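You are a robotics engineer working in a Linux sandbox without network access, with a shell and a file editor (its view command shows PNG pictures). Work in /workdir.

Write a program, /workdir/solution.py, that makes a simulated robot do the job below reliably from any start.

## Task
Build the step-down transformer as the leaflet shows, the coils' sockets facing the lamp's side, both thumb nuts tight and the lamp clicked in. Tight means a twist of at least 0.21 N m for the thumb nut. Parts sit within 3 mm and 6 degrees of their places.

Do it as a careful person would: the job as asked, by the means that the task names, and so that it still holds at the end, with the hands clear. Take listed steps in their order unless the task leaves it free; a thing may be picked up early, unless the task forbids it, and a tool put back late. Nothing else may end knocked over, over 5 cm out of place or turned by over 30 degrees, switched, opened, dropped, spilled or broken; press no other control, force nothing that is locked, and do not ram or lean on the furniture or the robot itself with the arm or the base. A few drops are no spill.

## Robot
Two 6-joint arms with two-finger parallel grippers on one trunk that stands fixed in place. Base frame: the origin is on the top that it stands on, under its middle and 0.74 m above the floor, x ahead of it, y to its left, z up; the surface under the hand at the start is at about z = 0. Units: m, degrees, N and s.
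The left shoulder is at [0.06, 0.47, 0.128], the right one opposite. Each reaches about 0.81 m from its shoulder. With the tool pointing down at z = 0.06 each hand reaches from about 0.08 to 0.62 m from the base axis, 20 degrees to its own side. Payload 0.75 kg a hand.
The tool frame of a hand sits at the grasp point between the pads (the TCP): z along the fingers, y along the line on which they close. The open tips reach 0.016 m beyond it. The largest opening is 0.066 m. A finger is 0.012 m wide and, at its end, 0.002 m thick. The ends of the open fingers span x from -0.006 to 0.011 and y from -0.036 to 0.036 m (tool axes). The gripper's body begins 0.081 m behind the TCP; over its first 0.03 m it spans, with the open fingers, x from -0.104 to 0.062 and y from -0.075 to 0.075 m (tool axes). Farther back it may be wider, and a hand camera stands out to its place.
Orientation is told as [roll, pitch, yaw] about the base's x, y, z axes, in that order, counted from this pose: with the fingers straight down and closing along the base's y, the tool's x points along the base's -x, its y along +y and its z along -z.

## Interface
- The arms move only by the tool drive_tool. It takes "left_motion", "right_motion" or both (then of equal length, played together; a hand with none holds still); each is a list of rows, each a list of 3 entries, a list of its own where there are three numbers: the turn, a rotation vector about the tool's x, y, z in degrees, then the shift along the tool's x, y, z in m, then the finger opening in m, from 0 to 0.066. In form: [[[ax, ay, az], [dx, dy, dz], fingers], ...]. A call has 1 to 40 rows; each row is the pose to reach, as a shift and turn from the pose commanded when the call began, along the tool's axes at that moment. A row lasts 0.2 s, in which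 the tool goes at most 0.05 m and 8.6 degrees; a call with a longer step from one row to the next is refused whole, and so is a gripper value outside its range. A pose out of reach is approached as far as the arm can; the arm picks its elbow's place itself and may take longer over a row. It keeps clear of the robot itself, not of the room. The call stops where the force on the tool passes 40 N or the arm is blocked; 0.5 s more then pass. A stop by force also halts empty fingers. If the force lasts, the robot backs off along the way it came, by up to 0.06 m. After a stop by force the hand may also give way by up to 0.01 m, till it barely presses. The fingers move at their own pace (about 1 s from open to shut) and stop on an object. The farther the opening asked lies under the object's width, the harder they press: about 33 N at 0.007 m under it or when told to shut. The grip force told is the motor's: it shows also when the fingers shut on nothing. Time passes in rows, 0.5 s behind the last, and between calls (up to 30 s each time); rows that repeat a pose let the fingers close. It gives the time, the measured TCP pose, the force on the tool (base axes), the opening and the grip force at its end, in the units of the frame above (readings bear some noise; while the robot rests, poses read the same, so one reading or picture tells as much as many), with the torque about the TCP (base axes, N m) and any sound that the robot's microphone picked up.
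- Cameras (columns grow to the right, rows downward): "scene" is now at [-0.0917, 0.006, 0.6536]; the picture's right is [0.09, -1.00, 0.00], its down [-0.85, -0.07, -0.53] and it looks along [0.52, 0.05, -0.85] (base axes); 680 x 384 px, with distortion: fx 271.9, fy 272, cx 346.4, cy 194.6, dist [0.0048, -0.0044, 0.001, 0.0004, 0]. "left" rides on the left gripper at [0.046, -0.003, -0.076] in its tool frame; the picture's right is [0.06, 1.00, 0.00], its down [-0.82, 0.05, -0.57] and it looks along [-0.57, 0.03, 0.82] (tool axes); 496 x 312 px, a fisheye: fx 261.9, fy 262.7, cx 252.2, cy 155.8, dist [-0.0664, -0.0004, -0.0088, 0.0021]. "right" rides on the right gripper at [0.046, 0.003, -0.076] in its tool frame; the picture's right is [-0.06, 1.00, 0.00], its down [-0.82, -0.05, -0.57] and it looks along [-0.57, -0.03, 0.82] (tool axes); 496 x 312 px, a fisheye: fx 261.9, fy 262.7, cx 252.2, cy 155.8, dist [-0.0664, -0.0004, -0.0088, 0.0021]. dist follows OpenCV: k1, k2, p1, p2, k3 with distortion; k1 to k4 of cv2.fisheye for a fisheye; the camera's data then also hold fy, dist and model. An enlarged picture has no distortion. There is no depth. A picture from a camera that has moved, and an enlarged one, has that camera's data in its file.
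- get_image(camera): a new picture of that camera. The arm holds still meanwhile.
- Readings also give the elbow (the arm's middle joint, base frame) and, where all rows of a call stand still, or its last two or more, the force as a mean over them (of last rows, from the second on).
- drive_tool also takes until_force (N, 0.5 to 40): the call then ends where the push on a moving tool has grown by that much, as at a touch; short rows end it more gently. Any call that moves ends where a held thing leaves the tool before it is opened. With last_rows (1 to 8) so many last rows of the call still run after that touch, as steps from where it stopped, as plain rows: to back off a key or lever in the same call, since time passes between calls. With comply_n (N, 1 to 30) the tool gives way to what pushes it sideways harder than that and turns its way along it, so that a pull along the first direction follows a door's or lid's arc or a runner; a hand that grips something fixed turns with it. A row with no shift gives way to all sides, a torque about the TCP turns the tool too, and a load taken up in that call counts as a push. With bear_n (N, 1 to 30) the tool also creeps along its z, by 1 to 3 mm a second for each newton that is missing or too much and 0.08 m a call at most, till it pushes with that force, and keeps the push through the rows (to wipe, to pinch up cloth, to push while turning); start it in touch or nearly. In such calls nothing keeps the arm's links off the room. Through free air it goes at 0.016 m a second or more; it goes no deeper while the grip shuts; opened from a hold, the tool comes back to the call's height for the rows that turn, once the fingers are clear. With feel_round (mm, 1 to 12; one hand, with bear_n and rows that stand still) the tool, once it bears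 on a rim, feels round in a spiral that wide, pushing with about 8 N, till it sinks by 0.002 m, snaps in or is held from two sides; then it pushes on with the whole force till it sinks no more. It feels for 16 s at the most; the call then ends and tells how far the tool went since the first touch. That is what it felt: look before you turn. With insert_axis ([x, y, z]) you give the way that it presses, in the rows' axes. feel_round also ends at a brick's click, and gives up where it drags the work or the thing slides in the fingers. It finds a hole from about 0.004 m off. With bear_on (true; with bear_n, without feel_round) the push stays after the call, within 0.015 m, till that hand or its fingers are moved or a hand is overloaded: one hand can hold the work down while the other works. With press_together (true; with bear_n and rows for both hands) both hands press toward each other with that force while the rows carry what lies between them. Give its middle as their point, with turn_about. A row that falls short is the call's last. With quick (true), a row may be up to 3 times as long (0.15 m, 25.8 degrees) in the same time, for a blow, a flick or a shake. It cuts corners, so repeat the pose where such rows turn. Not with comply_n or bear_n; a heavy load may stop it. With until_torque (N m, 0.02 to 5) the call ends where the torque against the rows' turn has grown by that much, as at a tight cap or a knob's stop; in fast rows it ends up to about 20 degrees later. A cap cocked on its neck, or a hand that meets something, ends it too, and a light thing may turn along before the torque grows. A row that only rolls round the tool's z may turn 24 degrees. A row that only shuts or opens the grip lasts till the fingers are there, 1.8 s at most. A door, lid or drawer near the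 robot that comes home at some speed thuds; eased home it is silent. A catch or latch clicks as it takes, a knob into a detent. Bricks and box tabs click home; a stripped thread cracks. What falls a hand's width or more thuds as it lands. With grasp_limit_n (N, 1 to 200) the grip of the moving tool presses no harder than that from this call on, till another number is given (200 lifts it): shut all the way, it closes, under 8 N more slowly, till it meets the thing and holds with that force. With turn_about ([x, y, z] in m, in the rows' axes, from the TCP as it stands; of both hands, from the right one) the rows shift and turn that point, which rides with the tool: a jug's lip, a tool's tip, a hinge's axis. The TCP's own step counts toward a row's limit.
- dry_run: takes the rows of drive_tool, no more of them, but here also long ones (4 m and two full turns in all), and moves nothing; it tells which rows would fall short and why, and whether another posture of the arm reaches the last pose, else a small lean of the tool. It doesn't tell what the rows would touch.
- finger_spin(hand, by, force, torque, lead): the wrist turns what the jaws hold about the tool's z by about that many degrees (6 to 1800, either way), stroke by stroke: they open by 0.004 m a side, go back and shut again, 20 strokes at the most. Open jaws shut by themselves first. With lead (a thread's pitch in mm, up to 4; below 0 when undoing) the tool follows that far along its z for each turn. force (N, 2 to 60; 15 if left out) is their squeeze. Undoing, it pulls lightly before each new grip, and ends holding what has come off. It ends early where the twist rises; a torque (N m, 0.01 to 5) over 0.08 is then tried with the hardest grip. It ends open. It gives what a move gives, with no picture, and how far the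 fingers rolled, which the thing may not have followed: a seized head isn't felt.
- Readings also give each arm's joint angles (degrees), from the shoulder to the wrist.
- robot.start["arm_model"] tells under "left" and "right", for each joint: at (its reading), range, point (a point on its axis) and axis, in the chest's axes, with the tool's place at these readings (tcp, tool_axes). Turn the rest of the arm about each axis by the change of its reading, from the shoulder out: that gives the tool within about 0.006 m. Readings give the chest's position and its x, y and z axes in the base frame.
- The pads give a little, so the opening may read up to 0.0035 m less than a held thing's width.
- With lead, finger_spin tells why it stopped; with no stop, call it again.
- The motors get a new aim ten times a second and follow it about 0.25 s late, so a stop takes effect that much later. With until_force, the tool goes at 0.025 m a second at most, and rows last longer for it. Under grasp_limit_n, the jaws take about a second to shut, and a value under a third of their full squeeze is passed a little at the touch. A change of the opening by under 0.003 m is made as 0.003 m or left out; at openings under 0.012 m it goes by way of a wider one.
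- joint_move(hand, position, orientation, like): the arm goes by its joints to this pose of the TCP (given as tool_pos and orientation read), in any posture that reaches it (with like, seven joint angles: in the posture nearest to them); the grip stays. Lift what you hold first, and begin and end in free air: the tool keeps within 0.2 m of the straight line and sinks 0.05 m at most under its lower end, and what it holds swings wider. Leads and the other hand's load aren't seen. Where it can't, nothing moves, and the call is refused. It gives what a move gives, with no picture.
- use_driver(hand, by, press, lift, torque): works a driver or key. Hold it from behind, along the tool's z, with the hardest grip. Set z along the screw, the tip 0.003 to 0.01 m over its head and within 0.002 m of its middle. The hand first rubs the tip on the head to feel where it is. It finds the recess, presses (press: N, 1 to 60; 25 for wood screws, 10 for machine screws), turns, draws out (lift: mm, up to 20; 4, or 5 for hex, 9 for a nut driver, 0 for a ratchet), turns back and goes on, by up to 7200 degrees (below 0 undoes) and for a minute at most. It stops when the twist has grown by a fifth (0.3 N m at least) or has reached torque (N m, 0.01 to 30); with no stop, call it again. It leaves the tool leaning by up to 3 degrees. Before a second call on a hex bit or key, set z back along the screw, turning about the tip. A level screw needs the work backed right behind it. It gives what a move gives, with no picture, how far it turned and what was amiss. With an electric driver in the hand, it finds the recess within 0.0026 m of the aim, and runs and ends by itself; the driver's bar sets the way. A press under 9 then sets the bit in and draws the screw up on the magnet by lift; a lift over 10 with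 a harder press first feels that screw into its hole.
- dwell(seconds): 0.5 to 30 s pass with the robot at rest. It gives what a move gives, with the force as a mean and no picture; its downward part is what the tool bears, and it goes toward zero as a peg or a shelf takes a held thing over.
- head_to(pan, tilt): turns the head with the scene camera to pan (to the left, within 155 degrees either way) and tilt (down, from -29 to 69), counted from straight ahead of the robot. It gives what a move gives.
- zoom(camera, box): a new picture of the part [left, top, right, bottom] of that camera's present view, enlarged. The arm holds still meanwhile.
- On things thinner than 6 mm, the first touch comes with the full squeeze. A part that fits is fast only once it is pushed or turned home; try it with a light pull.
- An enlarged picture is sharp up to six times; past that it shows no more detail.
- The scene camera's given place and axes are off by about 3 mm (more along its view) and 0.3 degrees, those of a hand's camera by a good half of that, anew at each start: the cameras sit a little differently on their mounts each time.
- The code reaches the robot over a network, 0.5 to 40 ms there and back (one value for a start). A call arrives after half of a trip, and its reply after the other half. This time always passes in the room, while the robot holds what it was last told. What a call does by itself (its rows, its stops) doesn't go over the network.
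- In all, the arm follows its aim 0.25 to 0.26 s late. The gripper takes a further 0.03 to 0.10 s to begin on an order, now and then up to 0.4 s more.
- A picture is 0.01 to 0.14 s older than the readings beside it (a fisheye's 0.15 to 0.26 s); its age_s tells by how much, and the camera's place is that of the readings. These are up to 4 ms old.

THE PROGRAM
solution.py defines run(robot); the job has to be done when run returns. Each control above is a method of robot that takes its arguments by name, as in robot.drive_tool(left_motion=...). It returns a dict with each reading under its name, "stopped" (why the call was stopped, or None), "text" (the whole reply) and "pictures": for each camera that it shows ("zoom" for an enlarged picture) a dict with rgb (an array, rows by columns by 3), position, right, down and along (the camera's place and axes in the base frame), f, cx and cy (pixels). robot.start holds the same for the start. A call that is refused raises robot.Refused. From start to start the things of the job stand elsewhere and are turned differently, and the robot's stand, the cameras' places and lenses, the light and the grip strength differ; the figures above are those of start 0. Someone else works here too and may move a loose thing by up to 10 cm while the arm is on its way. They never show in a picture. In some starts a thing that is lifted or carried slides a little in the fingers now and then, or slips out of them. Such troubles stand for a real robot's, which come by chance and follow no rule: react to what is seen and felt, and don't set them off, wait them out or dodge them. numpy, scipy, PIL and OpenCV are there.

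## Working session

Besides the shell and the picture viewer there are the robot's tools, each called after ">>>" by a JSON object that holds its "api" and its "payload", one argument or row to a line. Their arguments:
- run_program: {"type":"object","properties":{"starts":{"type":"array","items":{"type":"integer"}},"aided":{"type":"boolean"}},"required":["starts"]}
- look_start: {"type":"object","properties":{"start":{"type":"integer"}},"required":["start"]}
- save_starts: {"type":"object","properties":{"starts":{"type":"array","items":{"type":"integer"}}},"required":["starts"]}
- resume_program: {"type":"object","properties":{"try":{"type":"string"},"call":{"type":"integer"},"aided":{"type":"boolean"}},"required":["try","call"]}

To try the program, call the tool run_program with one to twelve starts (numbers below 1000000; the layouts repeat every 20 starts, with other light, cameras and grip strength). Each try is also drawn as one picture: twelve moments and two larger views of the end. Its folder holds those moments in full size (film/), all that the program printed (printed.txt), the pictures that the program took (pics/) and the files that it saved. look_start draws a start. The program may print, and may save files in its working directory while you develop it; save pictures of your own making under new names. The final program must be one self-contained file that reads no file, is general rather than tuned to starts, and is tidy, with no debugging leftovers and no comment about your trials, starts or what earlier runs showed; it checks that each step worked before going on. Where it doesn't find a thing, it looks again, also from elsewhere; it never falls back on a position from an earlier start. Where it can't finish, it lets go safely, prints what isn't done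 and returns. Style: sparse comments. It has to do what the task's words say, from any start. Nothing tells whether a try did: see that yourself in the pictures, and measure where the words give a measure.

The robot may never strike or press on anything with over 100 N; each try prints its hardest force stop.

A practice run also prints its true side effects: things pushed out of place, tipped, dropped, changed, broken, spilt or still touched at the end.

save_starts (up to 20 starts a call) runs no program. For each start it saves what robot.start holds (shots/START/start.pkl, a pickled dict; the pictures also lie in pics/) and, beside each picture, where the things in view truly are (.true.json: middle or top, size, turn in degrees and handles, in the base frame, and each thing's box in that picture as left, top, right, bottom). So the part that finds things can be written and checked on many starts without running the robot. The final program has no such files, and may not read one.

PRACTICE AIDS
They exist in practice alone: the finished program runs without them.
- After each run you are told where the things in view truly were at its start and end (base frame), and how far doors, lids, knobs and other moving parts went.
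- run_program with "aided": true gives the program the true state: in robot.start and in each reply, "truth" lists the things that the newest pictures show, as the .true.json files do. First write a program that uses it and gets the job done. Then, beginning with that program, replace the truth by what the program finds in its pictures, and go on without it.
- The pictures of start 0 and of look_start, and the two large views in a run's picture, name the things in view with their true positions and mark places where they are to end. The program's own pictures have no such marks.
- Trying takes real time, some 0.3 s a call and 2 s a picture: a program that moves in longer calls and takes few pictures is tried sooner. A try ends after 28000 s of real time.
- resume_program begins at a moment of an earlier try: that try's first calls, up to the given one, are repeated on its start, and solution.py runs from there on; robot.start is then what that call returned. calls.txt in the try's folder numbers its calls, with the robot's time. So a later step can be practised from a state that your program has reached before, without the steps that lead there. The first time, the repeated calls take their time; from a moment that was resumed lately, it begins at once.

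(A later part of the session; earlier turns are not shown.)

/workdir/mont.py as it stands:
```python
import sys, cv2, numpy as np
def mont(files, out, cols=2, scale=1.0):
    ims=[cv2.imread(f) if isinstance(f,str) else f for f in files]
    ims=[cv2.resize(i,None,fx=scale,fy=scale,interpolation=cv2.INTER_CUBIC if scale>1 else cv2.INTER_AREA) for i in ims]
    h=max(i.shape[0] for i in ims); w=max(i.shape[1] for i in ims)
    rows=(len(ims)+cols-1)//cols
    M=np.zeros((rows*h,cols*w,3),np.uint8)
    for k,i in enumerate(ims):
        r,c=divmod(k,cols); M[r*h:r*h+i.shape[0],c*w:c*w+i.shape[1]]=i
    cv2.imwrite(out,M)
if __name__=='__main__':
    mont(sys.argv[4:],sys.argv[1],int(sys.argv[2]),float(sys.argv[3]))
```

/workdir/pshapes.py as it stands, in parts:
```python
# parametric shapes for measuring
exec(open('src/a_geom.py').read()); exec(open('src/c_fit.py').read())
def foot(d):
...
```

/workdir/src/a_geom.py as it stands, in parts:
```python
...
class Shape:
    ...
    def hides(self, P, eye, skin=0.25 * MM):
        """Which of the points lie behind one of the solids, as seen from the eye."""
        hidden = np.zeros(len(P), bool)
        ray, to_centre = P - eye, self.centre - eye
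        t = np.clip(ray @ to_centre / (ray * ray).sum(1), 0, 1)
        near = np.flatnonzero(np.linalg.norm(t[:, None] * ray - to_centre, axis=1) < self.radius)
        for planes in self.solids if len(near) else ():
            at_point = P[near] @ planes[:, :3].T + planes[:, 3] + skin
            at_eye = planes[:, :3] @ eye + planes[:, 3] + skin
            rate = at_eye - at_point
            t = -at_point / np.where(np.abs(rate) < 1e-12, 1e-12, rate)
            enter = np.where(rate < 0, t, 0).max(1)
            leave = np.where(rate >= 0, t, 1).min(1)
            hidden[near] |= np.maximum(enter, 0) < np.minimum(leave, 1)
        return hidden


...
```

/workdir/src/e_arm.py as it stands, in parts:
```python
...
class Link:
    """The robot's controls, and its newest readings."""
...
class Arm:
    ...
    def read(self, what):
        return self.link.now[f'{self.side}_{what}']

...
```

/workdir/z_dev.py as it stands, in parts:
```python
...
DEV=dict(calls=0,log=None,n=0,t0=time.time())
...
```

```bash
cd /workdir && cat src/g_eyes.py
```

```text
# ---------------------------------------------------------------- looking

ON_TABLE = np.array([0.01, 0.01, 1e-5, 1e-5, 1e-5, 0.2])
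SCENE_ERROR = np.array([3 * MM, 3 * MM, 6 * MM, 0.3 * DEG, 0.3 * DEG, 0.3 * DEG])
ARM_DOUBT = np.array([1.5 * MM] * 3 + [0.3 * DEG] * 3)
NEAR_TABLE = np.array([8 * MM, 8 * MM, 2 * MM, 0.7 * DEG, 0.7 * DEG, 8 * DEG])
IN_GRIP = np.array([3 * MM, 1.2 * MM, 3 * MM, 1.5 * DEG, 5 * DEG, 1.5 * DEG])
COIL_TURNS = [shift(z=0.025) @ turn(Z, a * 90 * DEG) @ R @ shift(z=-0.025) for R in (UP, OVER) for a in range(4)]
COIL_NUMBER = np.array([(x, y, 50.1) for x in range(-8, 9, 2) for y in (-21, -19, -17, -15)]) * MM
COIL_LABEL = np.array([(x, -25.3, z) for x in range(-12, 13, 3) for z in (29, 33, 37, 41)]) * MM


class World:
    """What the robot knows of the table, and its ways to find out."""

    def __init__(self, robot):
        self.link = Link(robot)
        self.arms = [Arm(self.link, side) for side in ('left', 'right')]
        self.lenses = dict(robot.start['pictures'])
        self.things, self.trunk = the_things(), trunk_shapes()
        self.foot = self.things['foot']
        self.scene_error, self.tables = np.zeros(6), {}

    def placed(self, but=()):
        """The (shape, pose) of the trunk and of all things that stand somewhere."""
        held = [arm.part for arm in self.arms]
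        return self.trunk + [(t.shape, t.T) for t in self.things.values()
                             if t.T is not None and t not in but and t not in held]

    def assembly(self):
        return [(t.shape, t.T) for t in self.things.values() if t is self.foot or t.built]

    def hiders(self, but=()):
        found = self.placed(but)
        for arm in self.arms:
            found += arm.body()
            if arm.part and arm.part not in but:
                found.append((arm.part.shape, arm.tool() @ arm.grip))
        return found

    def on_table(self, P, margin=0.0):
        if self.foot.T is None:
            return (np.abs(P[..., 0] - 0.28) < 0.3) & (np.abs(P[..., 1]) < 0.4)
        return (np.abs(apply(inv(self.foot.T), P)[..., :2]) < (0.63 - margin, 0.395 - margin)).all(-1)

    def turn_head(self, pan, tilt):
        self.link('head_to', pan=pan, tilt=tilt)
        self.link('dwell', seconds=0.5)
        self.lenses['scene'] = self.link('get_image', camera='scene')['pictures']['scene']

    def look(self, arm=None, points=None, margin=0.0):
        """An enlarged view of these points, or of everything, by the arm's camera or else the head's."""
        camera = arm.side if arm else 'scene'
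        lens = self.lenses[camera]
        size = np.array(lens['rgb'].shape[1::-1])
        eye = arm.camera(arm.joints()) if arm else View(lens).T @ twist(self.scene_error)
        low, high = np.zeros(2), size
        if points is not None:
            C = apply(inv(eye), np.reshape(points, (-1, 3)))
            out = np.maximum(np.linalg.norm(C[:, :2], axis=1, keepdims=True), 1e-6)
            angle = np.minimum(np.arctan2(out, C[:, 2:]), 1.2)
            bent = angle * (1 + lens['dist'][0] * angle ** 2) if arm else np.tan(angle)
            uv = (lens['cx'], lens['cy']) + lens['f'] * bent * C[:, :2] / out
            spare = lens['f'] * margin / np.linalg.norm(C, axis=1, keepdims=True)
            low, high = np.clip((uv - spare).min(0), 0, size), np.clip((uv + spare).max(0), 0, size)
            half = np.maximum((high - low) / 2, 42 if arm else 33)
            middle = np.clip((low + high) / 2, half, size - half)
            low, high = middle - half, middle + half
        if arm:
            low, high = np.maximum(low, (60, 0)), np.minimum(high, size - (60, 0))
            low = np.minimum(low, high - 84)
        view = View(self.link('zoom', camera=camera, box=np.r_[low, high].astype(float).tolist())['pictures']['zoom'])
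        view.eye = eye if arm else view.T @ twist(self.scene_error)
        view.hiders = self.hiders()
        view.table = self.tables[camera] = self.table_colour(view, self.tables.get(camera))
        return view

    def table_colour(self, view, before):
        grid = np.dstack(np.meshgrid(np.arange(view.w), np.arange(view.h)))[::4, ::4]
        bare = self.on_table(view.ground(grid)) & (cv2.dilate(view.cover(view.hiders), np.ones((15, 15)))[::4, ::4] == 0)
        tones = view.tones[::4, ::4][bare]
        if before is not None:
            tones = tones[(np.abs(tones - before) < (0.8, 0.1, 0.1)).all(1)]
        if len(tones) < 200:
            return before
        return np.r_[np.percentile(tones[:, 0], 60), np.median(tones[:, 1:], axis=0)].astype(np.float32)

    def seeds(self, view, thing):
        """Places where the picture has unexplained pixels of the thing's colour, the likeliest first."""
        known = view.cover([h for h in view.hiders if h[0] is not thing.shape])
        height = min(thing.middle(thing.rests[0][0])[2], 0.03)
        P = view.ground(np.dstack(np.meshgrid(np.arange(view.w), np.arange(view.h))), height)
        scale = view.f / np.nan_to_num(np.linalg.norm(P - view.eye[:3, 3], axis=2), nan=9)
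        spare = 2 * int(np.median(scale) * 0.004 + 1) + 1
        ink = view.ink(thing.paint) * self.on_table(P) * (cv2.dilate(known, np.ones((spare, spare))) == 0)
        mask = cv2.morphologyEx((ink > 0.5).astype(np.uint8), cv2.MORPH_CLOSE, np.ones((3, 3)))
        count, labels = cv2.connectedComponents(cv2.morphologyEx(mask, cv2.MORPH_OPEN, np.ones((2, 2))))
        sizes = np.sort(np.ptp(thing.shape.corners, axis=0))
        usual = {'yellow': 0.25, 'teal': 0.9}.get(thing.paint, 1.1) * sizes[2] * (sizes[0] + sizes[1]) / 2
        found = []
        for i in range(1, count):
            mine = labels == i
            area = (scale[mine] ** -2.0).sum()
            if area > 0.06 * usual:
                found.append((abs(np.log(area / usual)), P[mine].mean(0)))
        return [p for _, p in sorted(found, key=lambda f: f[0])]

    def slid(self, view, thing, T, reach, blur):
        """The score and the pose after shifting T over the table to where it suits the picture best."""
        middle = thing.middle(T)
        pixels = reach * view.f / norm(middle - view.eye[:3, 3])
        score, uv, by = slide(view, view.eye, [(thing.shape, T)], view.hiders, 8 * np.ceil(pixels / 8), blur)
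        step = view.ground(uv + by, middle[2]) - view.ground(uv, middle[2])
        return (score, shift(*step) @ T) if np.isfinite(step).all() else (0.0, T)

    def fitted(self, views, thing, T, sigma=ON_TABLE):
        """The pose near T that suits the views best, and how well edges and colours then agree."""
        def moved(x):
            return shift(*middle) @ twist(x) @ shift(*-middle) @ T

        middle = thing.middle(T)
        fit = Fit(lambda x: [(v, v.eye, [(thing.shape, moved(x))], v.hiders) for v in views], sigma, reaches=(5, 3, 2.5))
        edges, points = fit.quality()
        paint = max(paint_match(v, thing.shape, moved(fit.x), v.hiders) for v in views)
        return edges * points / (points + 4) * min(1.0, paint / 0.7), moved(fit.x)

    def match(self, view, thing, at, yaws=None, reach=0.03):
        """The best resting pose of the thing near 'at', and its score."""
        pixel = norm(at - view.eye[:3, 3]) / view.f
        others, best = self.placed([thing]), (0.0, None)
        step = min(9 * pixel / thing.shape.radius, 20 * DEG)
        for k, (rest, span) in enumerate(thing.rests):
            if k and best[0] > 0.62 and not thing.fallen:
                break
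            tried = np.linspace(0, span, int(span / step) + 1, endpoint=False) if yaws is None else yaws
            rough = [self.slid(view, thing, flat(at[0], at[1], yaw) @ rest, reach, 6) for yaw in tried]
            for _, T in sorted(rough, key=lambda r: -r[0])[:3]:
                middle = thing.middle(T)
                turned = [shift(*middle) @ turn(Z, a * step) @ shift(*-middle) @ T for a in (-0.4, 0, 0.4)]
                T = max((self.slid(view, thing, S, 8 * pixel, 2) for S in turned), key=lambda r: r[0])[1]
                score, T = self.fitted([view], thing, self.faced([view], thing, T))
                score -= 0.04 * (k > 0) if not thing.fallen else 0
                if score > best[0] and room([(thing.shape, T)], others) > -0.008:
                    best = score, T
        return best

    def faced(self, views, thing, T):
        """Of a coil's poses with the same outline, the one that has its white number and label where white shows."""
        def whiteness(S):
            total = 0.0
            for view, P in itertools.product(views, (COIL_NUMBER, COIL_LABEL)):
                P = P[unhidden(P, apply(inv(S), view.eye[:3, 3]), thing.shape, S, view.hiders)]
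                uv = view.pixel(apply(S, P))
                if view.inside(uv).any():
                    least = np.log(view.sample(uv[view.inside(uv)], view.rgb).min(-1) + 12.0) - view.table[0]
                    total += (np.clip(least + 0.55, -0.1, 0.4) if P[0, 2] > 0.05 else np.clip(least + 0.75, -0.1, 0.2)).sum()
            return total

        if not thing.name.endswith('coil'):
            return T
        return max((T @ S for S in COIL_TURNS), key=lambda S: whiteness(S) + 0.3 * (S[2, 2] > 0.9))

    def search(self, thing, wide, arm=None, near=None):
        """Looks closely at each likely place in the wide view. Tells whether the thing was found."""
        seeds = self.seeds(wide, thing)[:6]
        if near is not None:
            seeds.sort(key=lambda p: norm(p - near) > 0.14)
        best, reach = (0.0, None), 0.015 + 0.35 * thing.shape.radius
        for seed in seeds:
            view = self.look(arm, seed, thing.shape.radius + reach)
            best = max(best, self.match(view, thing, seed, reach=reach), key=lambda b: b[0])
            note('seed', thing.name, seed / MM, best[0])  #D
            if best[0] > 0.62:
                break
        if best[0] > 0.42:
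            thing.T = best[1]
        return best[0] > 0.42

    def find_foot(self):
        """Finds the foot, and with it how the head's camera truly sits."""
        foot = self.foot
        for seed in self.seeds(self.look(), foot)[:3]:
            view = self.look(None, seed + 0.02 * Z, 0.12)
            score, T = self.match(view, foot, seed, np.arange(-102, -77, 3) * DEG, 0.035)
            if score < 0.25:
                score, T = self.match(view, foot, seed, reach=0.035)
            if T is not None:
                view = self.look(None, apply(T, foot.shape.corners), 0.01)
                fit = Fit(lambda x: [(view, view.T @ twist(x[:6]), [(foot.shape, nudge(T, x[6:]))], view.hiders)],
                          np.r_[SCENE_ERROR, ON_TABLE], np.r_[self.scene_error, np.zeros(6)], (5, 4, 3, 2.5))
                note('foot', score, fit.quality(), fit.x / U12)  #D
                if fit.quality()[0] > 0.55:
                    self.scene_error, foot.T = fit.x[:6], nudge(T, fit.x[6:])
                    return True
        return False

    def find_leaflet(self, wide):
        leaflet = self.things['leaflet']
        guesses = [self.foot.T @ flat(x, y, yaw * DEG) for x in (-0.12, 0, 0.12) for y in (0.14, 0.24) for yaw in (-5, -2.5, 0, 2.5, 5)]
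        T = max((self.slid(wide, leaflet, S, 0.07, 2) for S in guesses), key=lambda r: r[0])[1]
        close = self.look(None, apply(T, [(-0.21, 0, 0), (0.21, 0, 0), (0, 0.07, 0.12)]), 0.03)
        turned = [self.slid(close, leaflet, T @ turn(Z, yaw * DEG), 0.02, 2) for yaw in np.arange(-3, 3.1, 0.75)]
        score, leaflet.T = self.fitted([close], leaflet, max(turned, key=lambda r: r[0])[1])
        note('leaflet', score)  #D

    def sight_foot(self, arm):
        """Tells from a view of the foot where the arm's camera truly is."""
        things = self.assembly()
        unsure = len(arm.sightings) < 2
        view = self.look(arm, apply(self.foot.T, self.foot.shape.corners), 0.04 if unsure else 0.015)
        q, best = arm.joints(), (-1.0, None)
        for roll in range(-10, 11, 2) if not arm.sightings else (-1.5, 0, 1.5):
            eye = arm.camera(q, arm.errors + np.eye(15)[5] * roll * DEG)
            score, uv, by = slide(view, eye, things, view.hiders, 64 if unsure else 40, 6, 0)
            a, b = (unit(np.r_[(p - view.c) / view.f, 1]) for p in (uv, uv + by))
            best = max(best, (score, eye @ pose(rot(np.cross(b, a)))), key=lambda r: r[0])
        eye, own = best[1], [(shape, inv(view.eye) @ T) for shape, T in arm.body()]

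        def scene(x):
            return [(view, eye @ twist(x), things, self.placed() + [(s, eye @ twist(x) @ T) for s, T in own])]

        fit = Fit(scene, [0.01] * 3 + [3 * DEG] * 3, reaches=(10, 7, 5, 3, 2.5))
        edges, points = fit.quality()
        note('sight', arm.side, edges, points, gap_to(view.eye, eye @ twist(fit.x)) / U)  #D
        snap('sight', view, things, eye @ twist(fit.x))  #D
        if edges > 0.6 and points > 120:
            arm.learn(eye @ twist(fit.x), fit.cov)

    def sight_part(self, arm, part):
        """How well the part shows to the hand's camera near where it was, and its pose there."""
        view = self.look(arm, apply(part.T, part.shape.corners), 0.015)
        middle = part.middle()
        turned = [shift(*middle) @ turn(Z, a * DEG) @ shift(*-middle) @ part.T for a in (-4, -2, 0, 2, 4)]
        T = max((self.slid(view, part, S, 0.01, 4) for S in turned), key=lambda r: r[0])[1]
        score, T = self.fitted([view], part, T, NEAR_TABLE)
        note('part', part.name, score, gap_to(part.T, T) / U, truth(part.name))  #D
        snap(part.name, view, [(part.shape, T)])  #D
        return score, T

    def sight_held(self, arm, at_foot):
        """Measures how the part sits in the fingers; at the foot, against the assembly and by both cameras."""
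        part, tool = arm.part, arm.tool()
        corners = apply(tool @ arm.grip, part.shape.corners)
        marks = self.assembly() if at_foot else []
        views = [self.look(arm, corners, 0.035 if at_foot else 0.015)]
        if at_foot:
            views.append(self.look(None, corners, 0.04))
        body = arm.body()
        others = [h for h in self.hiders([part]) if not any(np.array_equal(h[1], T) for _, T in body)]

        def fitted(grip):
            def scene(x):
                off = nudge(tool, x[6:12]) @ inv(tool)
                things = [(part.shape, off @ tool @ twist(x[:6]) @ grip)] + marks
                hiders = others + [(shape, off @ T) for shape, T in body]
                eyes = [off @ views[0].eye] + [v.eye @ twist(x[12:]) for v in views[1:]]
                return [(v, eye, things, hiders) for v, eye in zip(views, eyes)]

            fit = Fit(scene, np.r_[IN_GRIP, ARM_DOUBT, SCENE_ERROR / 15], reaches=(7, 5, 3, 2.5))
            for view, eye, things, hiders in scene(fit.x):  #D
                snap('held ' + part.name, view, things, eye, hiders)  #D
            note('held', part.name, np.array([fit.quality(n, v) for v in (0, 1) for n in (part.name, 'foot')]).ravel() * ([100, 1] * 4), 'grip', fit.x[:6] / U, 'arm', fit.x[6:12] / U, truth(part.name))  #D
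            return fit.quality(part.name)[0], inv(tool) @ scene(fit.x)[0][2][0][1]

        def slipped(pitch, out):
            T = tool @ shift(z=out) @ turn(Y, pitch * DEG) @ arm.grip
            view = views[0]
            score, _, by = slide(view, view.eye, [(part.shape, T)], view.hiders, 40, 4)
            distance = apply(inv(view.eye), part.middle(T))[2]
            return score, inv(tool) @ shift(*view.eye[:3, :2] @ by * distance / view.f) @ T

        score, grip = fitted(slipped(0, 0)[1])
        if score < 0.62:
            guesses = [slipped(pitch, out * MM) for pitch in range(-30, 31, 3) for out in (-4, 0, 4, 8)]
            score, grip = max((score, grip), fitted(max(guesses, key=lambda g: g[0])[1]), key=lambda r: r[0])
        if score > 0.45:
            arm.grip = grip
        return score > 0.45
```

```bash
cd /workdir && cat src/h_plan.py src/i_work.py; cat e7.py z_dev.py build.py dev.py
```

```text
# ---------------------------------------------------------------- planning

HAND_CORNERS = PIECES[6].corners[PIECES[6].corners[:, 2] > -0.14]
RISE = 0.022


def around(world, arm, but=()):
    """All that the arm must keep off."""
    return world.placed(but) + [piece for other in world.arms if other is not arm for piece in other.body()]


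def clearance(arm, q, gap, still, load=None, enough=0.03):
    """The room round the arm and its load (part, pose in the tool): to the things and itself, and to the table."""
    frames = arm.frames(q)
    moving = arm.fingers(frames[-1], gap) + [(PIECES[i], frames[i]) for i in (6, 4, 3, 2)]
    if load:
        moving.append((load[0].shape, frames[-1] @ load[1]))
    P, least = apply(frames[-1], HAND_CORNERS), enough
    for a, b in ((frames[1][:3, 3], frames[2][:3, 3]), (frames[2][:3, 3], frames[4][:3, 3])):
        t = np.clip((P - a) @ (b - a) / norm(b - a) ** 2, 0, 1)
        own = np.linalg.norm(P - a - t[:, None] * (b - a), axis=1).min() - 0.04
        least = min(least, own * 5)
    height = min((shape.corners @ T[2, :3]).min() + T[2, 3] - 2 * shape.pad for shape, T in moving)
    return room(moving, still, least), height


def lifted(arm, q, height):
    """The joints with the tool that much higher, and drawn in as far as that takes."""
    T = arm.tool(q)
    inward = unit((arm.shoulder - T[:3, 3]) * (1, 1, 0))
    raised = arm.solve(np.array([shift(*(height * Z + d * inward)) @ T for d in np.arange(0, 0.2, 0.01)]))
    raised = raised[raised[:, 2] > 24 * DEG]
    return raised[0] if len(raised) else q


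def route(world, arm, goal, gap, wanted=0.025):
    """Joint waypoints to the goal that keep clear of everything, as low as may be."""
    start, still = arm.joints(), around(world, arm)
    load = (arm.part, arm.grip) if arm.part else None
    ends = [(arm.tool(q), min(clearance(arm, q, gap, still, load, wanted))) for q in (start, goal)]
    known = {}

    def shortfall(a, b, bearable):
        key = a.tobytes(), b.tobytes()
        if key not in known:
            n, worst = int(np.abs((b - a) * (1, 1, 0.8, 0.5, 0.5, 0.25)).max() / (1.2 * DEG)) + 1, 0.0
            for i in sorted(range(1, n + 1), key=lambda i: -(i & -i)):
                q = a + (b - a) * i / n
                tool = arm.tool(q)
                need = min([wanted] + [c - 0.002 + 0.2 * norm(gap_to(T, tool) * (1, 1, 1, 0.1, 0.1, 0.1)) for T, c in ends])
                worst = max(worst, (need - min(clearance(arm, q, gap, still, load, wanted))) / max(need, 0.008))
                if worst > bearable:
                    break
            known[key] = worst
        return known[key]

    def ways():
        heights = sorted(itertools.product((0, 0.03, 0.06, 0.1, 0.15, 0.2), repeat=2), key=sum)
        ups = [(lifted(arm, start, a), lifted(arm, goal, b)) for a, b in heights]
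        yield from ([a, b] for a, b in ups)
        rng = np.random.default_rng(len(known))
        for _ in range(250):
            a, b = ups[rng.integers(len(ups))]
            between = a + (b - a) * rng.uniform(0, 1, 6)
            between = lifted(arm, between, rng.uniform(0, 0.15)) + (PARKED - between) * rng.uniform(0, 0.7) * (0, 1, 1, 1, 1, 0)
            yield [a, np.clip(between, LOWEST + 5 * DEG, HIGHEST - 5 * DEG), b]

    best, least = None, 0.6
    for k, via in enumerate(ways()):
        path, worst = [start] + via + [goal], 0.0
        for a, b in zip(path, path[1:]):
            worst = max(worst, shortfall(a, b, least)) if worst < least else worst
        if worst < least:
            best, least = path[1:], worst
        if least < 0.05 or (least < 0.3 and k > 70):
            break
    note('route', k, least, ends[0][1] / MM, ends[1][1] / MM)  #D
    if best is None:
        raise Trouble(f'no free way for the {arm.side} arm')
    return best


class Site:
    """What it costs one arm to hold a part at one pose, for each of its turns and grasps. Room is checked on demand."""

    def __init__(self, arm, part, T, rise, still, allowed=None):
        self.arm, self.part, self.still = arm, part, still
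        self.poses = T @ part.turns
        at = self.poses[:, None] @ np.array([g.T for g in part.grasps])
        back = at @ np.array([shift(z=-g.back) for g in part.grasps])
        self.q = arm.solve(np.array([at, back, shift(z=rise) @ at]))
        tilt = np.arccos(np.clip(-at[..., 2, 2], -1, 1))
        self.cost = strain(self.q).max(0) + np.where(tilt < 80 * DEG, (tilt / (40 * DEG)) ** 2, np.inf)
        self.cost += (at[..., 2, 1] / 0.2) ** 2 + (0 if allowed is None else np.where(allowed, 0, np.inf))
        self.gap = np.zeros(self.cost.shape)

    def sure(self, g):
        """Whether the cheapest turn for this grasp had been checked; it is checked now if not."""
        s = self.cost[:, g].argmin()
        if self.gap[s, g]:
            return True
        grasp, (at, back, up), penalties = self.part.grasps[g], self.q[:, s, g], {}

        def least(gap, qs, load=None):
            worst = 0.012
            for q in qs:
                free, height = clearance(self.arm, q, gap, self.still, load, 0.012)
                worst = min(worst, free, 1.0 if height > 0.0005 else -1.0)
                if worst < 0.001:
                    break
            return worst

        for spare, cost in ((0.022, 0), (0.014, 0.15), (0.008, 0.6)):
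            gap = min(OPEN, grasp.width + spare)
            free = least(gap, [at, (at + back) / 2, back])
            penalties[gap] = cost + ((0.012 - free) / 0.008) ** 2 if free > 0.001 else np.inf
            if penalties[gap] < 0.2 or free < -0.008:
                break
        self.gap[s, g] = min(penalties, key=penalties.get)
        self.cost[s, g] += min(penalties.values())
        if np.isfinite(self.cost[s, g]) and least(grasp.width, [(at + up) / 2, up]) < 0.002:
            self.cost[s, g] = np.inf
        return False

    def choice(self, g):
        s = self.cost[:, g].argmin()
        return self.poses[s], self.gap[s, g]


class Move:
    """One arm takes a part from one site to another."""

    def __init__(self, start, end):
        self.start, self.end, self.arm, self.part = start, end, start.arm, start.part
        self.own = np.array([g.cost for g in self.part.grasps])

    def costs(self):
        return self.start.cost.min(0) + self.end.cost.min(0) + self.own

    def sure(self):
        self.g = int(self.costs().argmin())
        return self.start.sure(self.g) and self.end.sure(self.g)


def cheapest(plans):
    """Of plans (extra cost, moves), the cheapest whose moves all have room, with its cost; else None."""
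    def total(i):
        return plans[i][0] + sum(move.costs().min() for move in plans[i][1])

    heap = sorted((total(i), i) for i in range(len(plans)))
    while heap and np.isfinite(heap[0][0]):
        cost, i = heapq.heappop(heap)
        if total(i) == cost and all(move.sure() for move in plans[i][1]):
            return cost, plans[i][1]
        heapq.heappush(heap, (total(i), i))
    return None


def free_spots(world, part):
    """Places on the table with room round the part, each with a cost for being tight or out of the way."""
    still, foot = world.placed([part]), world.foot.T[:2, 3]
    P = np.array([(x, y, 0.012) for x in np.arange(0.08, 0.45, 0.03) for y in np.arange(-0.33, 0.34, 0.03)])
    free = np.min([shape.distance(apply(inv(T), P)) for shape, T in still], axis=0) - min(part.shape.radius, 0.07)
    cost = 20 * np.clip(0.045 - free, 0, 1) + np.linalg.norm(P[:, :2] - foot, axis=1) + 3 * np.clip(P[:, 0] - foot[0], 0, 1)
    order = [i for i in np.argsort(cost) if free[i] > 0.012 and world.on_table(P[i], 0.08)]
    return [(P[i, :2], cost[i]) for i in order[:70]]


def plan(world, part, goal, allowed=None, shunned=()):
    """The next move toward the goal, and whether it ends there. Where no hand can do it at once, it ends on the table."""
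    still = {arm: around(world, arm, [part]) for arm in world.arms}
    starts = {arm: Site(arm, part, part.T, RISE, still[arm], [(arm, g) not in shunned for g in part.grasps]) for arm in still}
    ends = {arm: Site(arm, part, goal, part.depth + RISE, still[arm], allowed) for arm in still}
    direct = cheapest([(0, [Move(starts[arm], ends[arm])]) for arm in still])
    if direct and direct[0] < 4:
        return direct[1][0], True, direct[0]
    plans, round_part = [], len(part.turns) > 2
    rests = [UP] + [R for R, _ in part.rests[:1] if R[2, 2] < 0.9]
    for (at, cost), rest in itertools.product(free_spots(world, part), rests):
        for yaw in range(0, 1 if round_part and rest is UP else 360 // min(len(part.turns), 2 - round_part), 30):
            T = part.resting(turn(Z, yaw * DEG) @ rest, at)
            if part.shape.radius < 0.07 or room([(part.shape, T)], world.placed([part])) > 0.015:
                stops = {arm: Site(arm, part, T, RISE, still[arm]) for arm in still}
                plans += [(2.5 + cost + 3 * (rest is UP and len(rests) > 1), [Move(starts[a], stops[a]), Move(stops[b], ends[b])])
                          for a in still for b in still]
    best = cheapest(plans)
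    if direct and (not best or direct[0] < best[0]):
        return direct[1][0], True, direct[0]
    if not best:
        raise Trouble(f'no hand can bring the {part.name} to its place')
    note('second', describe(best[1][1]))  #D
    return best[1][0], False, best[0]


# ---------------------------------------------------------------- handling

HOVER = 0.004


def travel(world, arm, q, wanted=0.025):
    if np.isnan(q).any():
        raise Trouble(f'the {arm.side} arm does not reach that far')
    gap = arm.read('finger_gap') if arm.part else max(arm.gap, arm.read('finger_gap'))
    arm.follow(route(world, arm, q, gap, wanted), rest=2)


def park(world, arm):
    if np.abs(arm.joints() - PARKED).max() > 5 * DEG:
        travel(world, arm, PARKED)
    if not arm.aim_known:
        arm.jump(PARKED)


def lookouts(world, arm, target, distances):
    """Joint poses with ample room from which the hand's camera faces the target."""
    still, found = around(world, arm), []
    for yaw, a, b, distance in itertools.product(range(0, 360, 20), (-20, 0, 20), (-20, 0, 20), distances):
        T = pose(rot(Z * yaw * DEG) @ rot((a * DEG, b * DEG, 0)) @ DOWN)
        eye = T @ arm.mount
        T = shift(*(target - distance * eye[:3, 2] - eye[:3, 3])) @ T
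        q = arm.solve(T)
        if strain(q) < 0.3 and T[2, 3] > 0.12 and min(clearance(arm, q, OPEN, still, None, 0.045)) > 0.04:
            found.append(q)
    return found


def calibrate(world, arm):
    """Looks at the foot from postures as unlike as can be, to learn how the arm's readings are off."""
    options = np.array(lookouts(world, arm, world.foot.middle() - 0.025 * Z, (0.24, 0.29)))
    weights = np.array([2, 1, 1, 1.5, 1.5, 0.6])
    chosen = [options[np.linalg.norm((options - options.mean(0)) * weights, axis=1).argmin()]]
    while len(chosen) < 10:
        chosen.append(options[np.min([np.linalg.norm((options - q) * weights, axis=1) for q in chosen], axis=0).argmax()])
    for q in chosen[:1] + sorted(chosen[1:6], key=lambda q: q[5]) + chosen[6:]:
        if len(arm.sightings) < 6:
            travel(world, arm, q, 0.025 if arm.sightings else 0.04)
            world.sight_foot(arm)
    note('errors', arm.side, arm.errors[:6] / DEG, arm.errors[6:12] / MM, arm.errors[12:] / DEG)  #D
    if len(arm.sightings) < 4:
        raise Trouble(f'the {arm.side} hand\'s camera does not make out the foot')


def pick(world, move):
    arm, part, grasp = move.arm, move.part, move.part.grasps[move.g]
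    part.T, arm.gap = move.start.choice(move.g)
    travel(world, arm, arm.solve(part.T @ grasp.T @ shift(z=-grasp.back)))
    score, T = world.sight_part(arm, part)
    if score < 0.45:
        raise Trouble(f'the {part.name} is not where it was')
    arm.follow(arm.line(T @ grasp.T @ shift(z=-0.005)), 0.012)
    arm.settle(T @ grasp.T, 1.2 * MM, 1.0 * DEG, 3)
    arm.set_gap(0.0)
    width = arm.read('finger_gap')
    note('closed', width / MM, arm.read('finger_force'), gap_to(T @ grasp.T, arm.tool()) / U)  #D
    if not -0.005 < width - grasp.width < 0.003:
        raise Trouble(f'the fingers did not get the {part.name}')
    held = inv(T) @ arm.tool()
    along = offset_of(inv(grasp.T) @ held) * (1, 0, 1, 0, 1, 0)
    arm.part, arm.grip = part, inv(grasp.T @ twist(along))
    arm.follow(arm.line(shift(z=RISE) @ arm.tool()), 0.008, rest=2)
    note('lifted', arm.slack / DEG, arm.read('wrist_force'))  #D
    world.sight_held(arm, False)


def let_go(world, arm, grasp, gap):
    part = arm.part
    part.T = arm.tool() @ arm.grip
    arm.set_gap(gap)
    arm.part, arm.slack = None, np.zeros(6)
    arm.follow(arm.line(arm.tool() @ shift(z=-grasp.back)), 0.01, rest=2)


def put_down(world, move):
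    arm, (goal, gap) = move.arm, move.end.choice(move.g)
    travel(world, arm, arm.solve(shift(z=RISE) @ goal @ inv(arm.grip)))
    world.sight_held(arm, False)
    arm.follow(arm.line(shift(z=HOVER) @ goal @ inv(arm.grip)), 0.008)
    arm.settle(shift(z=HOVER) @ goal @ inv(arm.grip), 2 * MM, 1.0 * DEG, 2)
    arm.follow(arm.line(shift(z=-0.002) @ goal @ inv(arm.grip)), 0.004, free=False)
    let_go(world, arm, move.part.grasps[move.g], gap)
    move.part.T = goal


def insert(world, move):
    arm, part, (goal, gap) = move.arm, move.part, move.end.choice(move.g)

    def tool_at(height):
        return shift(z=height) @ goal @ inv(arm.grip)

    def miss():
        return gap_to(goal, arm.tool() @ arm.grip)

    travel(world, arm, arm.solve(tool_at(part.depth + RISE)))
    world.sight_held(arm, True)
    for attempt in range(4):
        arm.follow(arm.line(tool_at(part.depth + HOVER + 0.003)), 0.008)
        arm.settle(tool_at(part.depth + HOVER), 1.2 * MM, 0.7 * DEG, 3)
        world.sight_held(arm, True)
        arm.settle(tool_at(part.depth + HOVER), 0.6 * MM, 0.4 * DEG)
        arm.follow(arm.line(tool_at(max(part.depth - 0.008, -0.003))), 0.003, free=False)
        note('entered', miss() / U, arm.read('wrist_force'))  #D
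        if miss()[2] < part.depth - 0.003 or miss()[2] < 0.0015:
            break
    arm.follow(arm.line(tool_at(-0.004)), 0.005, free=False)
    note('seated', miss() / U, arm.read('wrist_force'))  #D
HOME={'core':shift(0,.015,.016),'red coil':shift(-.035,.015,.036),'blue coil':shift(.035,.015,.036),'yoke':shift(0,.015,.092),'clamp bar':shift(0,.015,.112),'first thumb nut':shift(-.082,.015,.122),'second thumb nut':shift(.082,.015,.122),'lamp':shift(.06,-.037,.0164)}
def run(robot):
    w=World(robot)
    for a in w.arms:
        q0=a.joints(); a.follow([np.r_[q0[0]*0.7,PARKED[1:5],q0[5]*0.7],PARKED],free=False); a.jump(PARKED)
    w.turn_head(0,62); w.find_foot(); wide=w.look(); w.find_leaflet(wide)
    for th in list(w.things.values())[2:]:
        wide.hiders=w.hiders(); w.search(th,wide)
    note('foot',w.foot.T[:3,3]/MM,yaw_of(w.foot.T)/DEG,truth('foot'))
    for a in w.arms: calibrate(w,a); park(w,a)
    try:
      for n,H in list(HOME.items())[:5]:
        p=w.things[n]
        for k in range(3):
            m,final,c=plan(w,p,w.foot.T@H); note('PLAN',n,final,c,describe(m),time.time()-DEV['t0'])
            for a in w.arms:
                if a is not m.arm: park(w,a)
            pick(w,m)
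            if not final: put_down(w,m); continue
            insert(w,m); let_go(w,m.arm,p.grasps[m.g],m.end.choice(m.g)[1])
            sc,T=w.sight_part(m.arm,p); note('RESULT',n,gap_to(m.end.choice(m.g)[0],T)/U); p.T=m.end.choice(m.g)[0]; p.built=True
            break
      for a in w.arms: park(w,a)
    except Exception: note(traceback.format_exc())
    w.look(None,apply(w.foot.T,w.foot.shape.corners),0.02); note('END',time.time()-DEV['t0'])
    pickle.dump(dict(T={n:(t.T,t.built) for n,t in w.things.items()},arms=[(a.errors,a.sightings,a.aim,a.mount) for a in w.arms],se=w.scene_error,tables=w.tables,lenses=w.lenses),open('state.pkl','wb'))
import pickle, time, traceback
U=np.array([MM]*3+[DEG]*3); U12=np.r_[U,U]
np.set_printoptions(precision=1,suppress=True,linewidth=200)
DEV=dict(calls=0,log=None,n=0,t0=time.time())
def note(*a):
    if DEV['log'] is None: DEV['log']=open('log.txt','w')
    print(DEV['calls'],*[('%.2f'%x if isinstance(x,float) else x) for x in a],file=DEV['log'],flush=True)
def overlay(view,eye,things,hiders=(),scale=1,gamma=0.7):
    im=(255*(view.rgb[:,:,::-1]/255.)**gamma).astype('u1'); im=cv2.resize(im,None,fx=scale,fy=scale,interpolation=cv2.INTER_CUBIC)
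    for s,T in things:
        P,uv,n,w=seen_edges(view,eye,s,T,list(things)+list(hiders))
        if not len(P): continue
        off,st=view.edges_across(uv,n,2.5); hit=(st*(abs(off)<1.2)).max(1)
        for p,h in zip(uv,hit):
            q=((p+0.5)*scale-0.5)*8
            cv2.circle(im,(int(q[0]),int(q[1])),7,(0,255,0) if h>0.4 else (255,0,255),-1,cv2.LINE_AA,3)
    return im
def snap(tag,view,things,eye=None,hiders=None):
    DEV['n']+=1; im=overlay(view,view.eye if eye is None else eye,things,view.hiders if hiders is None else hiders)
    name='s%03d_%d_%s'%(DEV['n'],DEV['calls'],tag.replace(' ','_')); cv2.putText(im,name,(3,14),0,0.5,(255,255,0)); cv2.imwrite(name+'.jpg',im,[1,88])
def describe(m):
    g=m.part.grasps[m.g]; out=f'{m.arm.side} g{m.g} at{g.T[:3,3]/MM} y{g.T[:3,1]} z{g.T[:3,2]}'
    for s in(m.start,m.end):
        k=s.cost[:,m.g].argmin(); out+=f' | c{s.cost[k,m.g]:.1f} gap{s.gap[k,m.g]/MM:.0f} p{s.poses[k][:3,3]/MM} q{np.round(s.q[0,k,m.g]/DEG).astype(int)}'
    return out
_call=Link.__call__
def _counted(self,control,**a):
    r=_call(self,control,**a); DEV['calls']+=1
    if r.get('stopped'): note('STOPPED',control,r['stopped'])
    extra=[l for l in r.get('text','').split('\n') if l and not l.startswith(('t:','left','right','chest','head')) and 'times; it has' not in l]
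    if extra: note('TEXT',control,' / '.join(extra)[:700])
    if 'truth' in r: DEV.setdefault('truth',{}).update({t['name']+(str(i) if 'nut' in t['name'] else ''):t for i,t in enumerate(r['truth'])}); DEV['last']=r['truth']
    return r
Link.__call__=_counted
def truth(name):
    key={'core':'horseshoe core','yoke':'core yoke','lamp':'plug-in lamp','foot':'transformer foot'}.get(name,'thumb nut' if 'nut' in name else name)
    return [(np.array(t['centre'])/MM,t['yaw'],t['tilt']) for t in DEV.get('last',[]) if t['name']==key]
import glob,sys
def build(main,dev=True,out='solution.py'):
    s=''.join(open(f).read() for f in sorted(glob.glob('src/[a-y]_*.py')))
    if not dev: s=''.join(l for l in s.splitlines(True) if not l.rstrip().endswith('#D'))
    for m in main: s+='\n'+open(m).read()
    open(out,'w').write(s)
if __name__=='__main__':
    a=sys.argv[1:]
    if a[:1]==['final']: build([],False)
    else: build(a)
import glob, pickle, time, sys
for f in sorted(glob.glob('src/[a-y]_*.py')): exec(compile(open(f).read(),f,'exec'))
from mont import mont
np.set_printoptions(precision=2,suppress=True,linewidth=170)
U=np.array([MM]*3+[DEG]*3)
def overlay(view,eye,things,hiders=(),scale=1,gamma=0.7):
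    im=(255*(view.rgb[:,:,::-1]/255.)**gamma).astype('u1'); im=cv2.resize(im,None,fx=scale,fy=scale,interpolation=cv2.INTER_CUBIC)
    for s,T in things:
        P,uv,n,w=seen_edges(view,eye,s,T,list(things)+list(hiders))
        if not len(P): continue
        off,st=view.edges_across(uv,n,2.5); hit=(st*(abs(off)<1.2)).max(1)
        for p,h in zip(uv,hit):
            q=((p+0.5)*scale-0.5)*8
            cv2.circle(im,(int(q[0]),int(q[1])),7,(0,255,0) if h>0.4 else (255,0,255),-1,cv2.LINE_AA,3)
    return im
def tool_of(st,h): return pose(Rotation.from_euler('xyz',st[h+'_orientation'],degrees=True).as_matrix()@DOWN,st[h+'_tool_pos'])
def q_of(st,h):
    q=np.delete(st[h+'_joint angles'],2)*DEG
    return q*[-1,1,1,-1,1,-1] if h=='left' else q
U12=np.r_[U,U]
def note(*a): print('   #',*[('%.2f'%x if isinstance(x,float) else x) for x in a])
```

```bash
cd /workdir && python3 mont.py tmp/m.png 4 0.8 runs/011_start5/s00[1-8]*.jpg; cat runs/011_start5/calls.txt | sed -n 20,40p | cut -c1-200
```

```text
20 17.0 s zoom
21 18.6 s zoom
22 19.1 s zoom
23 19.4 s zoom
24 19.7 s zoom
25 24.4 s drive_tool
26 24.4 s zoom
27 28.6 s drive_tool
28 28.6 s zoom
29 31.2 s drive_tool
30 31.3 s zoom
31 35.8 s drive_tool
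32 35.9 s zoom
33 40.7 s drive_tool
34 40.7 s zoom
35 43.7 s drive_tool
36 43.7 s zoom
37 49.4 s drive_tool
38 51.9 s drive_tool
39 52.0 s zoom
40 56.8 s drive_tool
```

View /workdir/tmp/m.png

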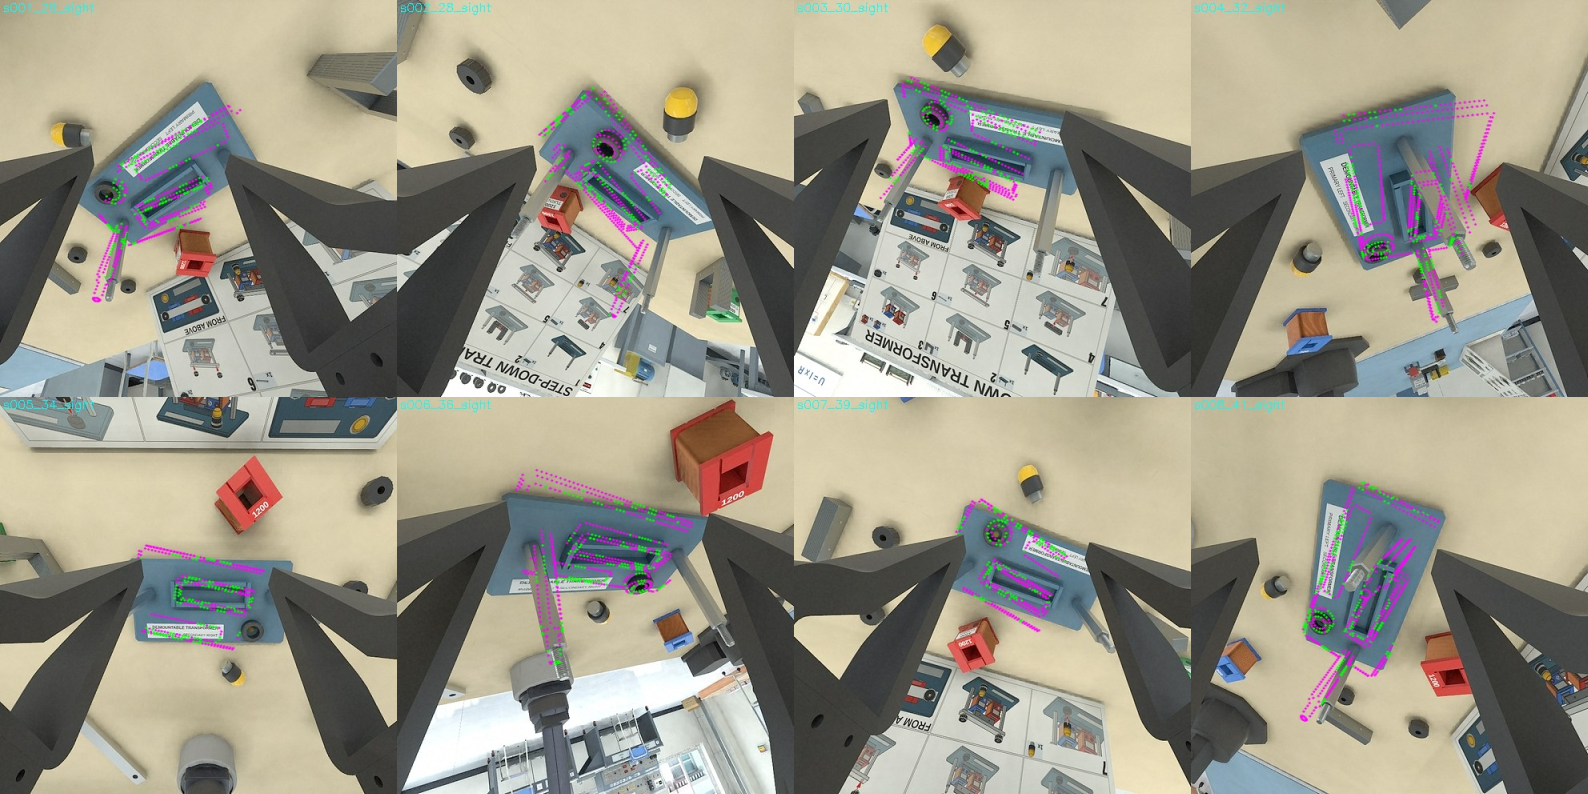

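```bash
cd /workdir && ls runs/011_start5/pics | head -70 | tr '\n' ' '; cat runs/011_start5/pics/026_zoom.json 2>/dev/null | head -c 900; echo; cat runs/011_start5/printed.txt | head -20; df -h /workdir | tail -1; free -g | head -2
```

```text
000_left.json 000_left.png 000_right.json 000_right.png 000_scene.json 000_scene.png 008_scene.json 008_scene.png 009_zoom.json 009_zoom.png 010_zoom.json 010_zoom.png 011_zoom.json 011_zoom.png 012_zoom.json 012_zoom.png 013_zoom.json 013_zoom.png 014_zoom.json 014_zoom.png 015_zoom.json 015_zoom.png 016_zoom.json 016_zoom.png 017_zoom.json 017_zoom.png 018_zoom.json 018_zoom.png 019_zoom.json 019_zoom.png 020_zoom.json 020_zoom.png 022_zoom.json 022_zoom.png 023_zoom.json 023_zoom.png 024_zoom.json 024_zoom.png 025_zoom.json 025_zoom.png 026_zoom.json 026_zoom.png 029_zoom.json 029_zoom.png 031_zoom.json 031_zoom.png 034_zoom.json 034_zoom.png 036_zoom.json 036_zoom.png 039_zoom.json 039_zoom.png 041_zoom.json 041_zoom.png 045_zoom.json 045_zoom.png 048_zoom.json 048_zoom.png 052_zoom.json 052_zoom.png 057_zoom.json 057_zoom.png {"position": [-0.0955, -0.0001, 0.6494], "right": [-0.0014, -1.0, 0.0], "down": [-0.8822, 0.0012, -0.4708], "along": [0.4708, -0.0007, -0.8822], "f": 1710.1, "cx": -124.8, "cy": 324.0, "age_s": 0.041}
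Traceback (most recent call last):
  File "solution.py", line 1560, in run
    for a in w.arms: calibrate(w,a); park(w,a)
                     ~~~~~~~~~^^^^^
  File "solution.py", line 1446, in calibrate
    raise Trouble(f'the {arm.side} hand\'s camera does not make out the foot')
<run_path>.Trouble: the left hand's camera does not make out the foot
/dev/vda        252G  2.8G   79G   4% /
               total        used        free      shared  buff/cache   available
Mem:               3           0           3           0           0           3
```

```bash
cd /workdir && python3 - <<'E'
import re
p='src/a_geom.py'; s=open(p).read()
s=s.replace("""            at_point = P[near] @ planes[:, :3].T + planes[:, 3] + skin
            at_eye = planes[:, :3] @ eye + planes[:, 3] + skin
            rate = at_eye - at_point
""","""            at_eye = planes[:, :3] @ eye + planes[:, 3] + skin
            if at_eye.max() < 0.012:
                continue
            at_point = P[near] @ planes[:, :3].T + planes[:, 3] + skin
            rate = at_eye - at_point
""")
open(p,'w').write(s)
p='z_dev.py'; s=open(p).read()
s=s.replace("""    r=_call(self,control,**a); DEV['calls']+=1
""","""    r=_call(self,control,**a); DEV['calls']+=1; record(control,a,r)
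""")
s=s.replace("_call=Link.__call__","""def record(control,a,r):
    if DEV.get('replay'): return
    r=dict(r); r['pictures']={k:dict(v,rgb=cv2.imencode('.png',np.asarray(v['rgb']))[1]) for k,v in (r.get('pictures') or {}).items()}
    with open('rec.pkl','ab') as f: pickle.dump((control,a,r),f)
_init=Link.__init__
def _started(self,robot):
    _init(self,robot); record('start',{},robot.start)
Link.__init__=_started
_call=Link.__call__""")
open(p,'w').write(s)
E
cat > replay.py <<'E'
"""python3 replay.py runs/NNN_startS main.py : runs the current source on the recorded replies (in tmp/replay)"""
import sys,os,pickle,glob,cv2,numpy as np,shutil
def load(folder):
    out=[]
    with open(folder+'/rec.pkl','rb') as f:
        while True:
            try: c,a,r=pickle.load(f)
            except EOFError: return out
            r['pictures']={k:dict(v,rgb=cv2.imdecode(v['rgb'],-1)) for k,v in r['pictures'].items()}
            out.append((c,a,r))
class End(BaseException): pass
class Robot:
    class Refused(Exception): pass
    def __init__(s,rec): s.rec=rec; s.start=rec[0][2]; s.i=1
    def __getattr__(s,name):
        def call(**a):
            pic=('zoom','get_image')
            if s.i>=len(s.rec): raise End
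            if name in pic:
                while s.i<len(s.rec) and s.rec[s.i][0] not in pic: s.i+=1
                if s.i>=len(s.rec): raise End
            elif s.rec[s.i][0] in pic: return dict(s.rec[s.i-1][2],pictures={})
            s.i+=1
            return s.rec[s.i-1][2]
        return call
if __name__=='__main__':
    rec=load(sys.argv[1])
    src=''.join(open(f).read() for f in sorted(glob.glob('src/[a-y]_*.py'))+['z_dev.py']+sys.argv[2:])
    shutil.rmtree('tmp/replay',ignore_errors=True); os.makedirs('tmp/replay'); os.chdir('tmp/replay'); open('all.py','w').write(src)
    G={}; exec(compile(src,'all.py','exec'),G); G['DEV']['replay']=True
    try: G['run'](Robot(rec))
    except End: print('end of record')
E
python3 build.py z_dev.py e7.py
```

```text
(no output)
```

>>> {"api": "run_program", "payload": {
  "starts": [5],
  "aided": true
}}

```text
start 5: the program ran to its end; ended at 109 s after 73 calls; force stops 0; side effects: trafo core is still touched; picture: runs/012_start5/film.png
truly, at the start (base frame, m): horseshoe core middle [0.333, 0.218, 0.038], turned 27.0 degrees; red coil middle [0.422, -0.038, 0.025], turned -49.0 degrees; blue coil middle [0.116, -0.211, 0.025], turned -48.0 degrees; core yoke middle [0.334, -0.277, 0.01], turned 165.0 degrees; clamp bar middle [0.025, 0.181, 0.005], turned 35.0 degrees; thumb nut middle [0.438, -0.201, 0.009], turned -112.0 degrees; thumb nut middle [0.315, -0.2, 0.009], turned 138.0 degrees; plug-in lamp middle [0.184, -0.037, 0.014], turned -136.0 degrees; transformer foot middle [0.295, 0.0, 0.066], turned -90.0 degrees; green coil middle [0.37, 0.3, 0.025], turned -82.0 degrees; leaflet middle [0.579, 0.013, 0.133], turned -90.0 degrees
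truly, at the end (base frame, m): horseshoe core middle [0.31, 0.004, 0.063], turned -90.0 degrees; red coil middle [0.422, -0.038, 0.025], turned -49.0 degrees; blue coil middle [0.116, -0.211, 0.025], turned -48.0 degrees; core yoke middle [0.334, -0.277, 0.01], turned 165.0 degrees; clamp bar middle [0.025, 0.181, 0.005], turned 35.0 degrees; thumb nut middle [0.438, -0.201, 0.009], turned -112.0 degrees; thumb nut middle [0.315, -0.2, 0.009], turned 138.0 degrees; plug-in lamp middle [0.184, -0.037, 0.014], turned -136.0 degrees; transformer foot middle [0.295, 0.0, 0.066], turned -90.0 degrees; leaflet middle [0.579, 0.013, 0.133], turned -90.0 degrees; green coil middle [0.37, 0.3, 0.025], turned -82.0 degrees
```

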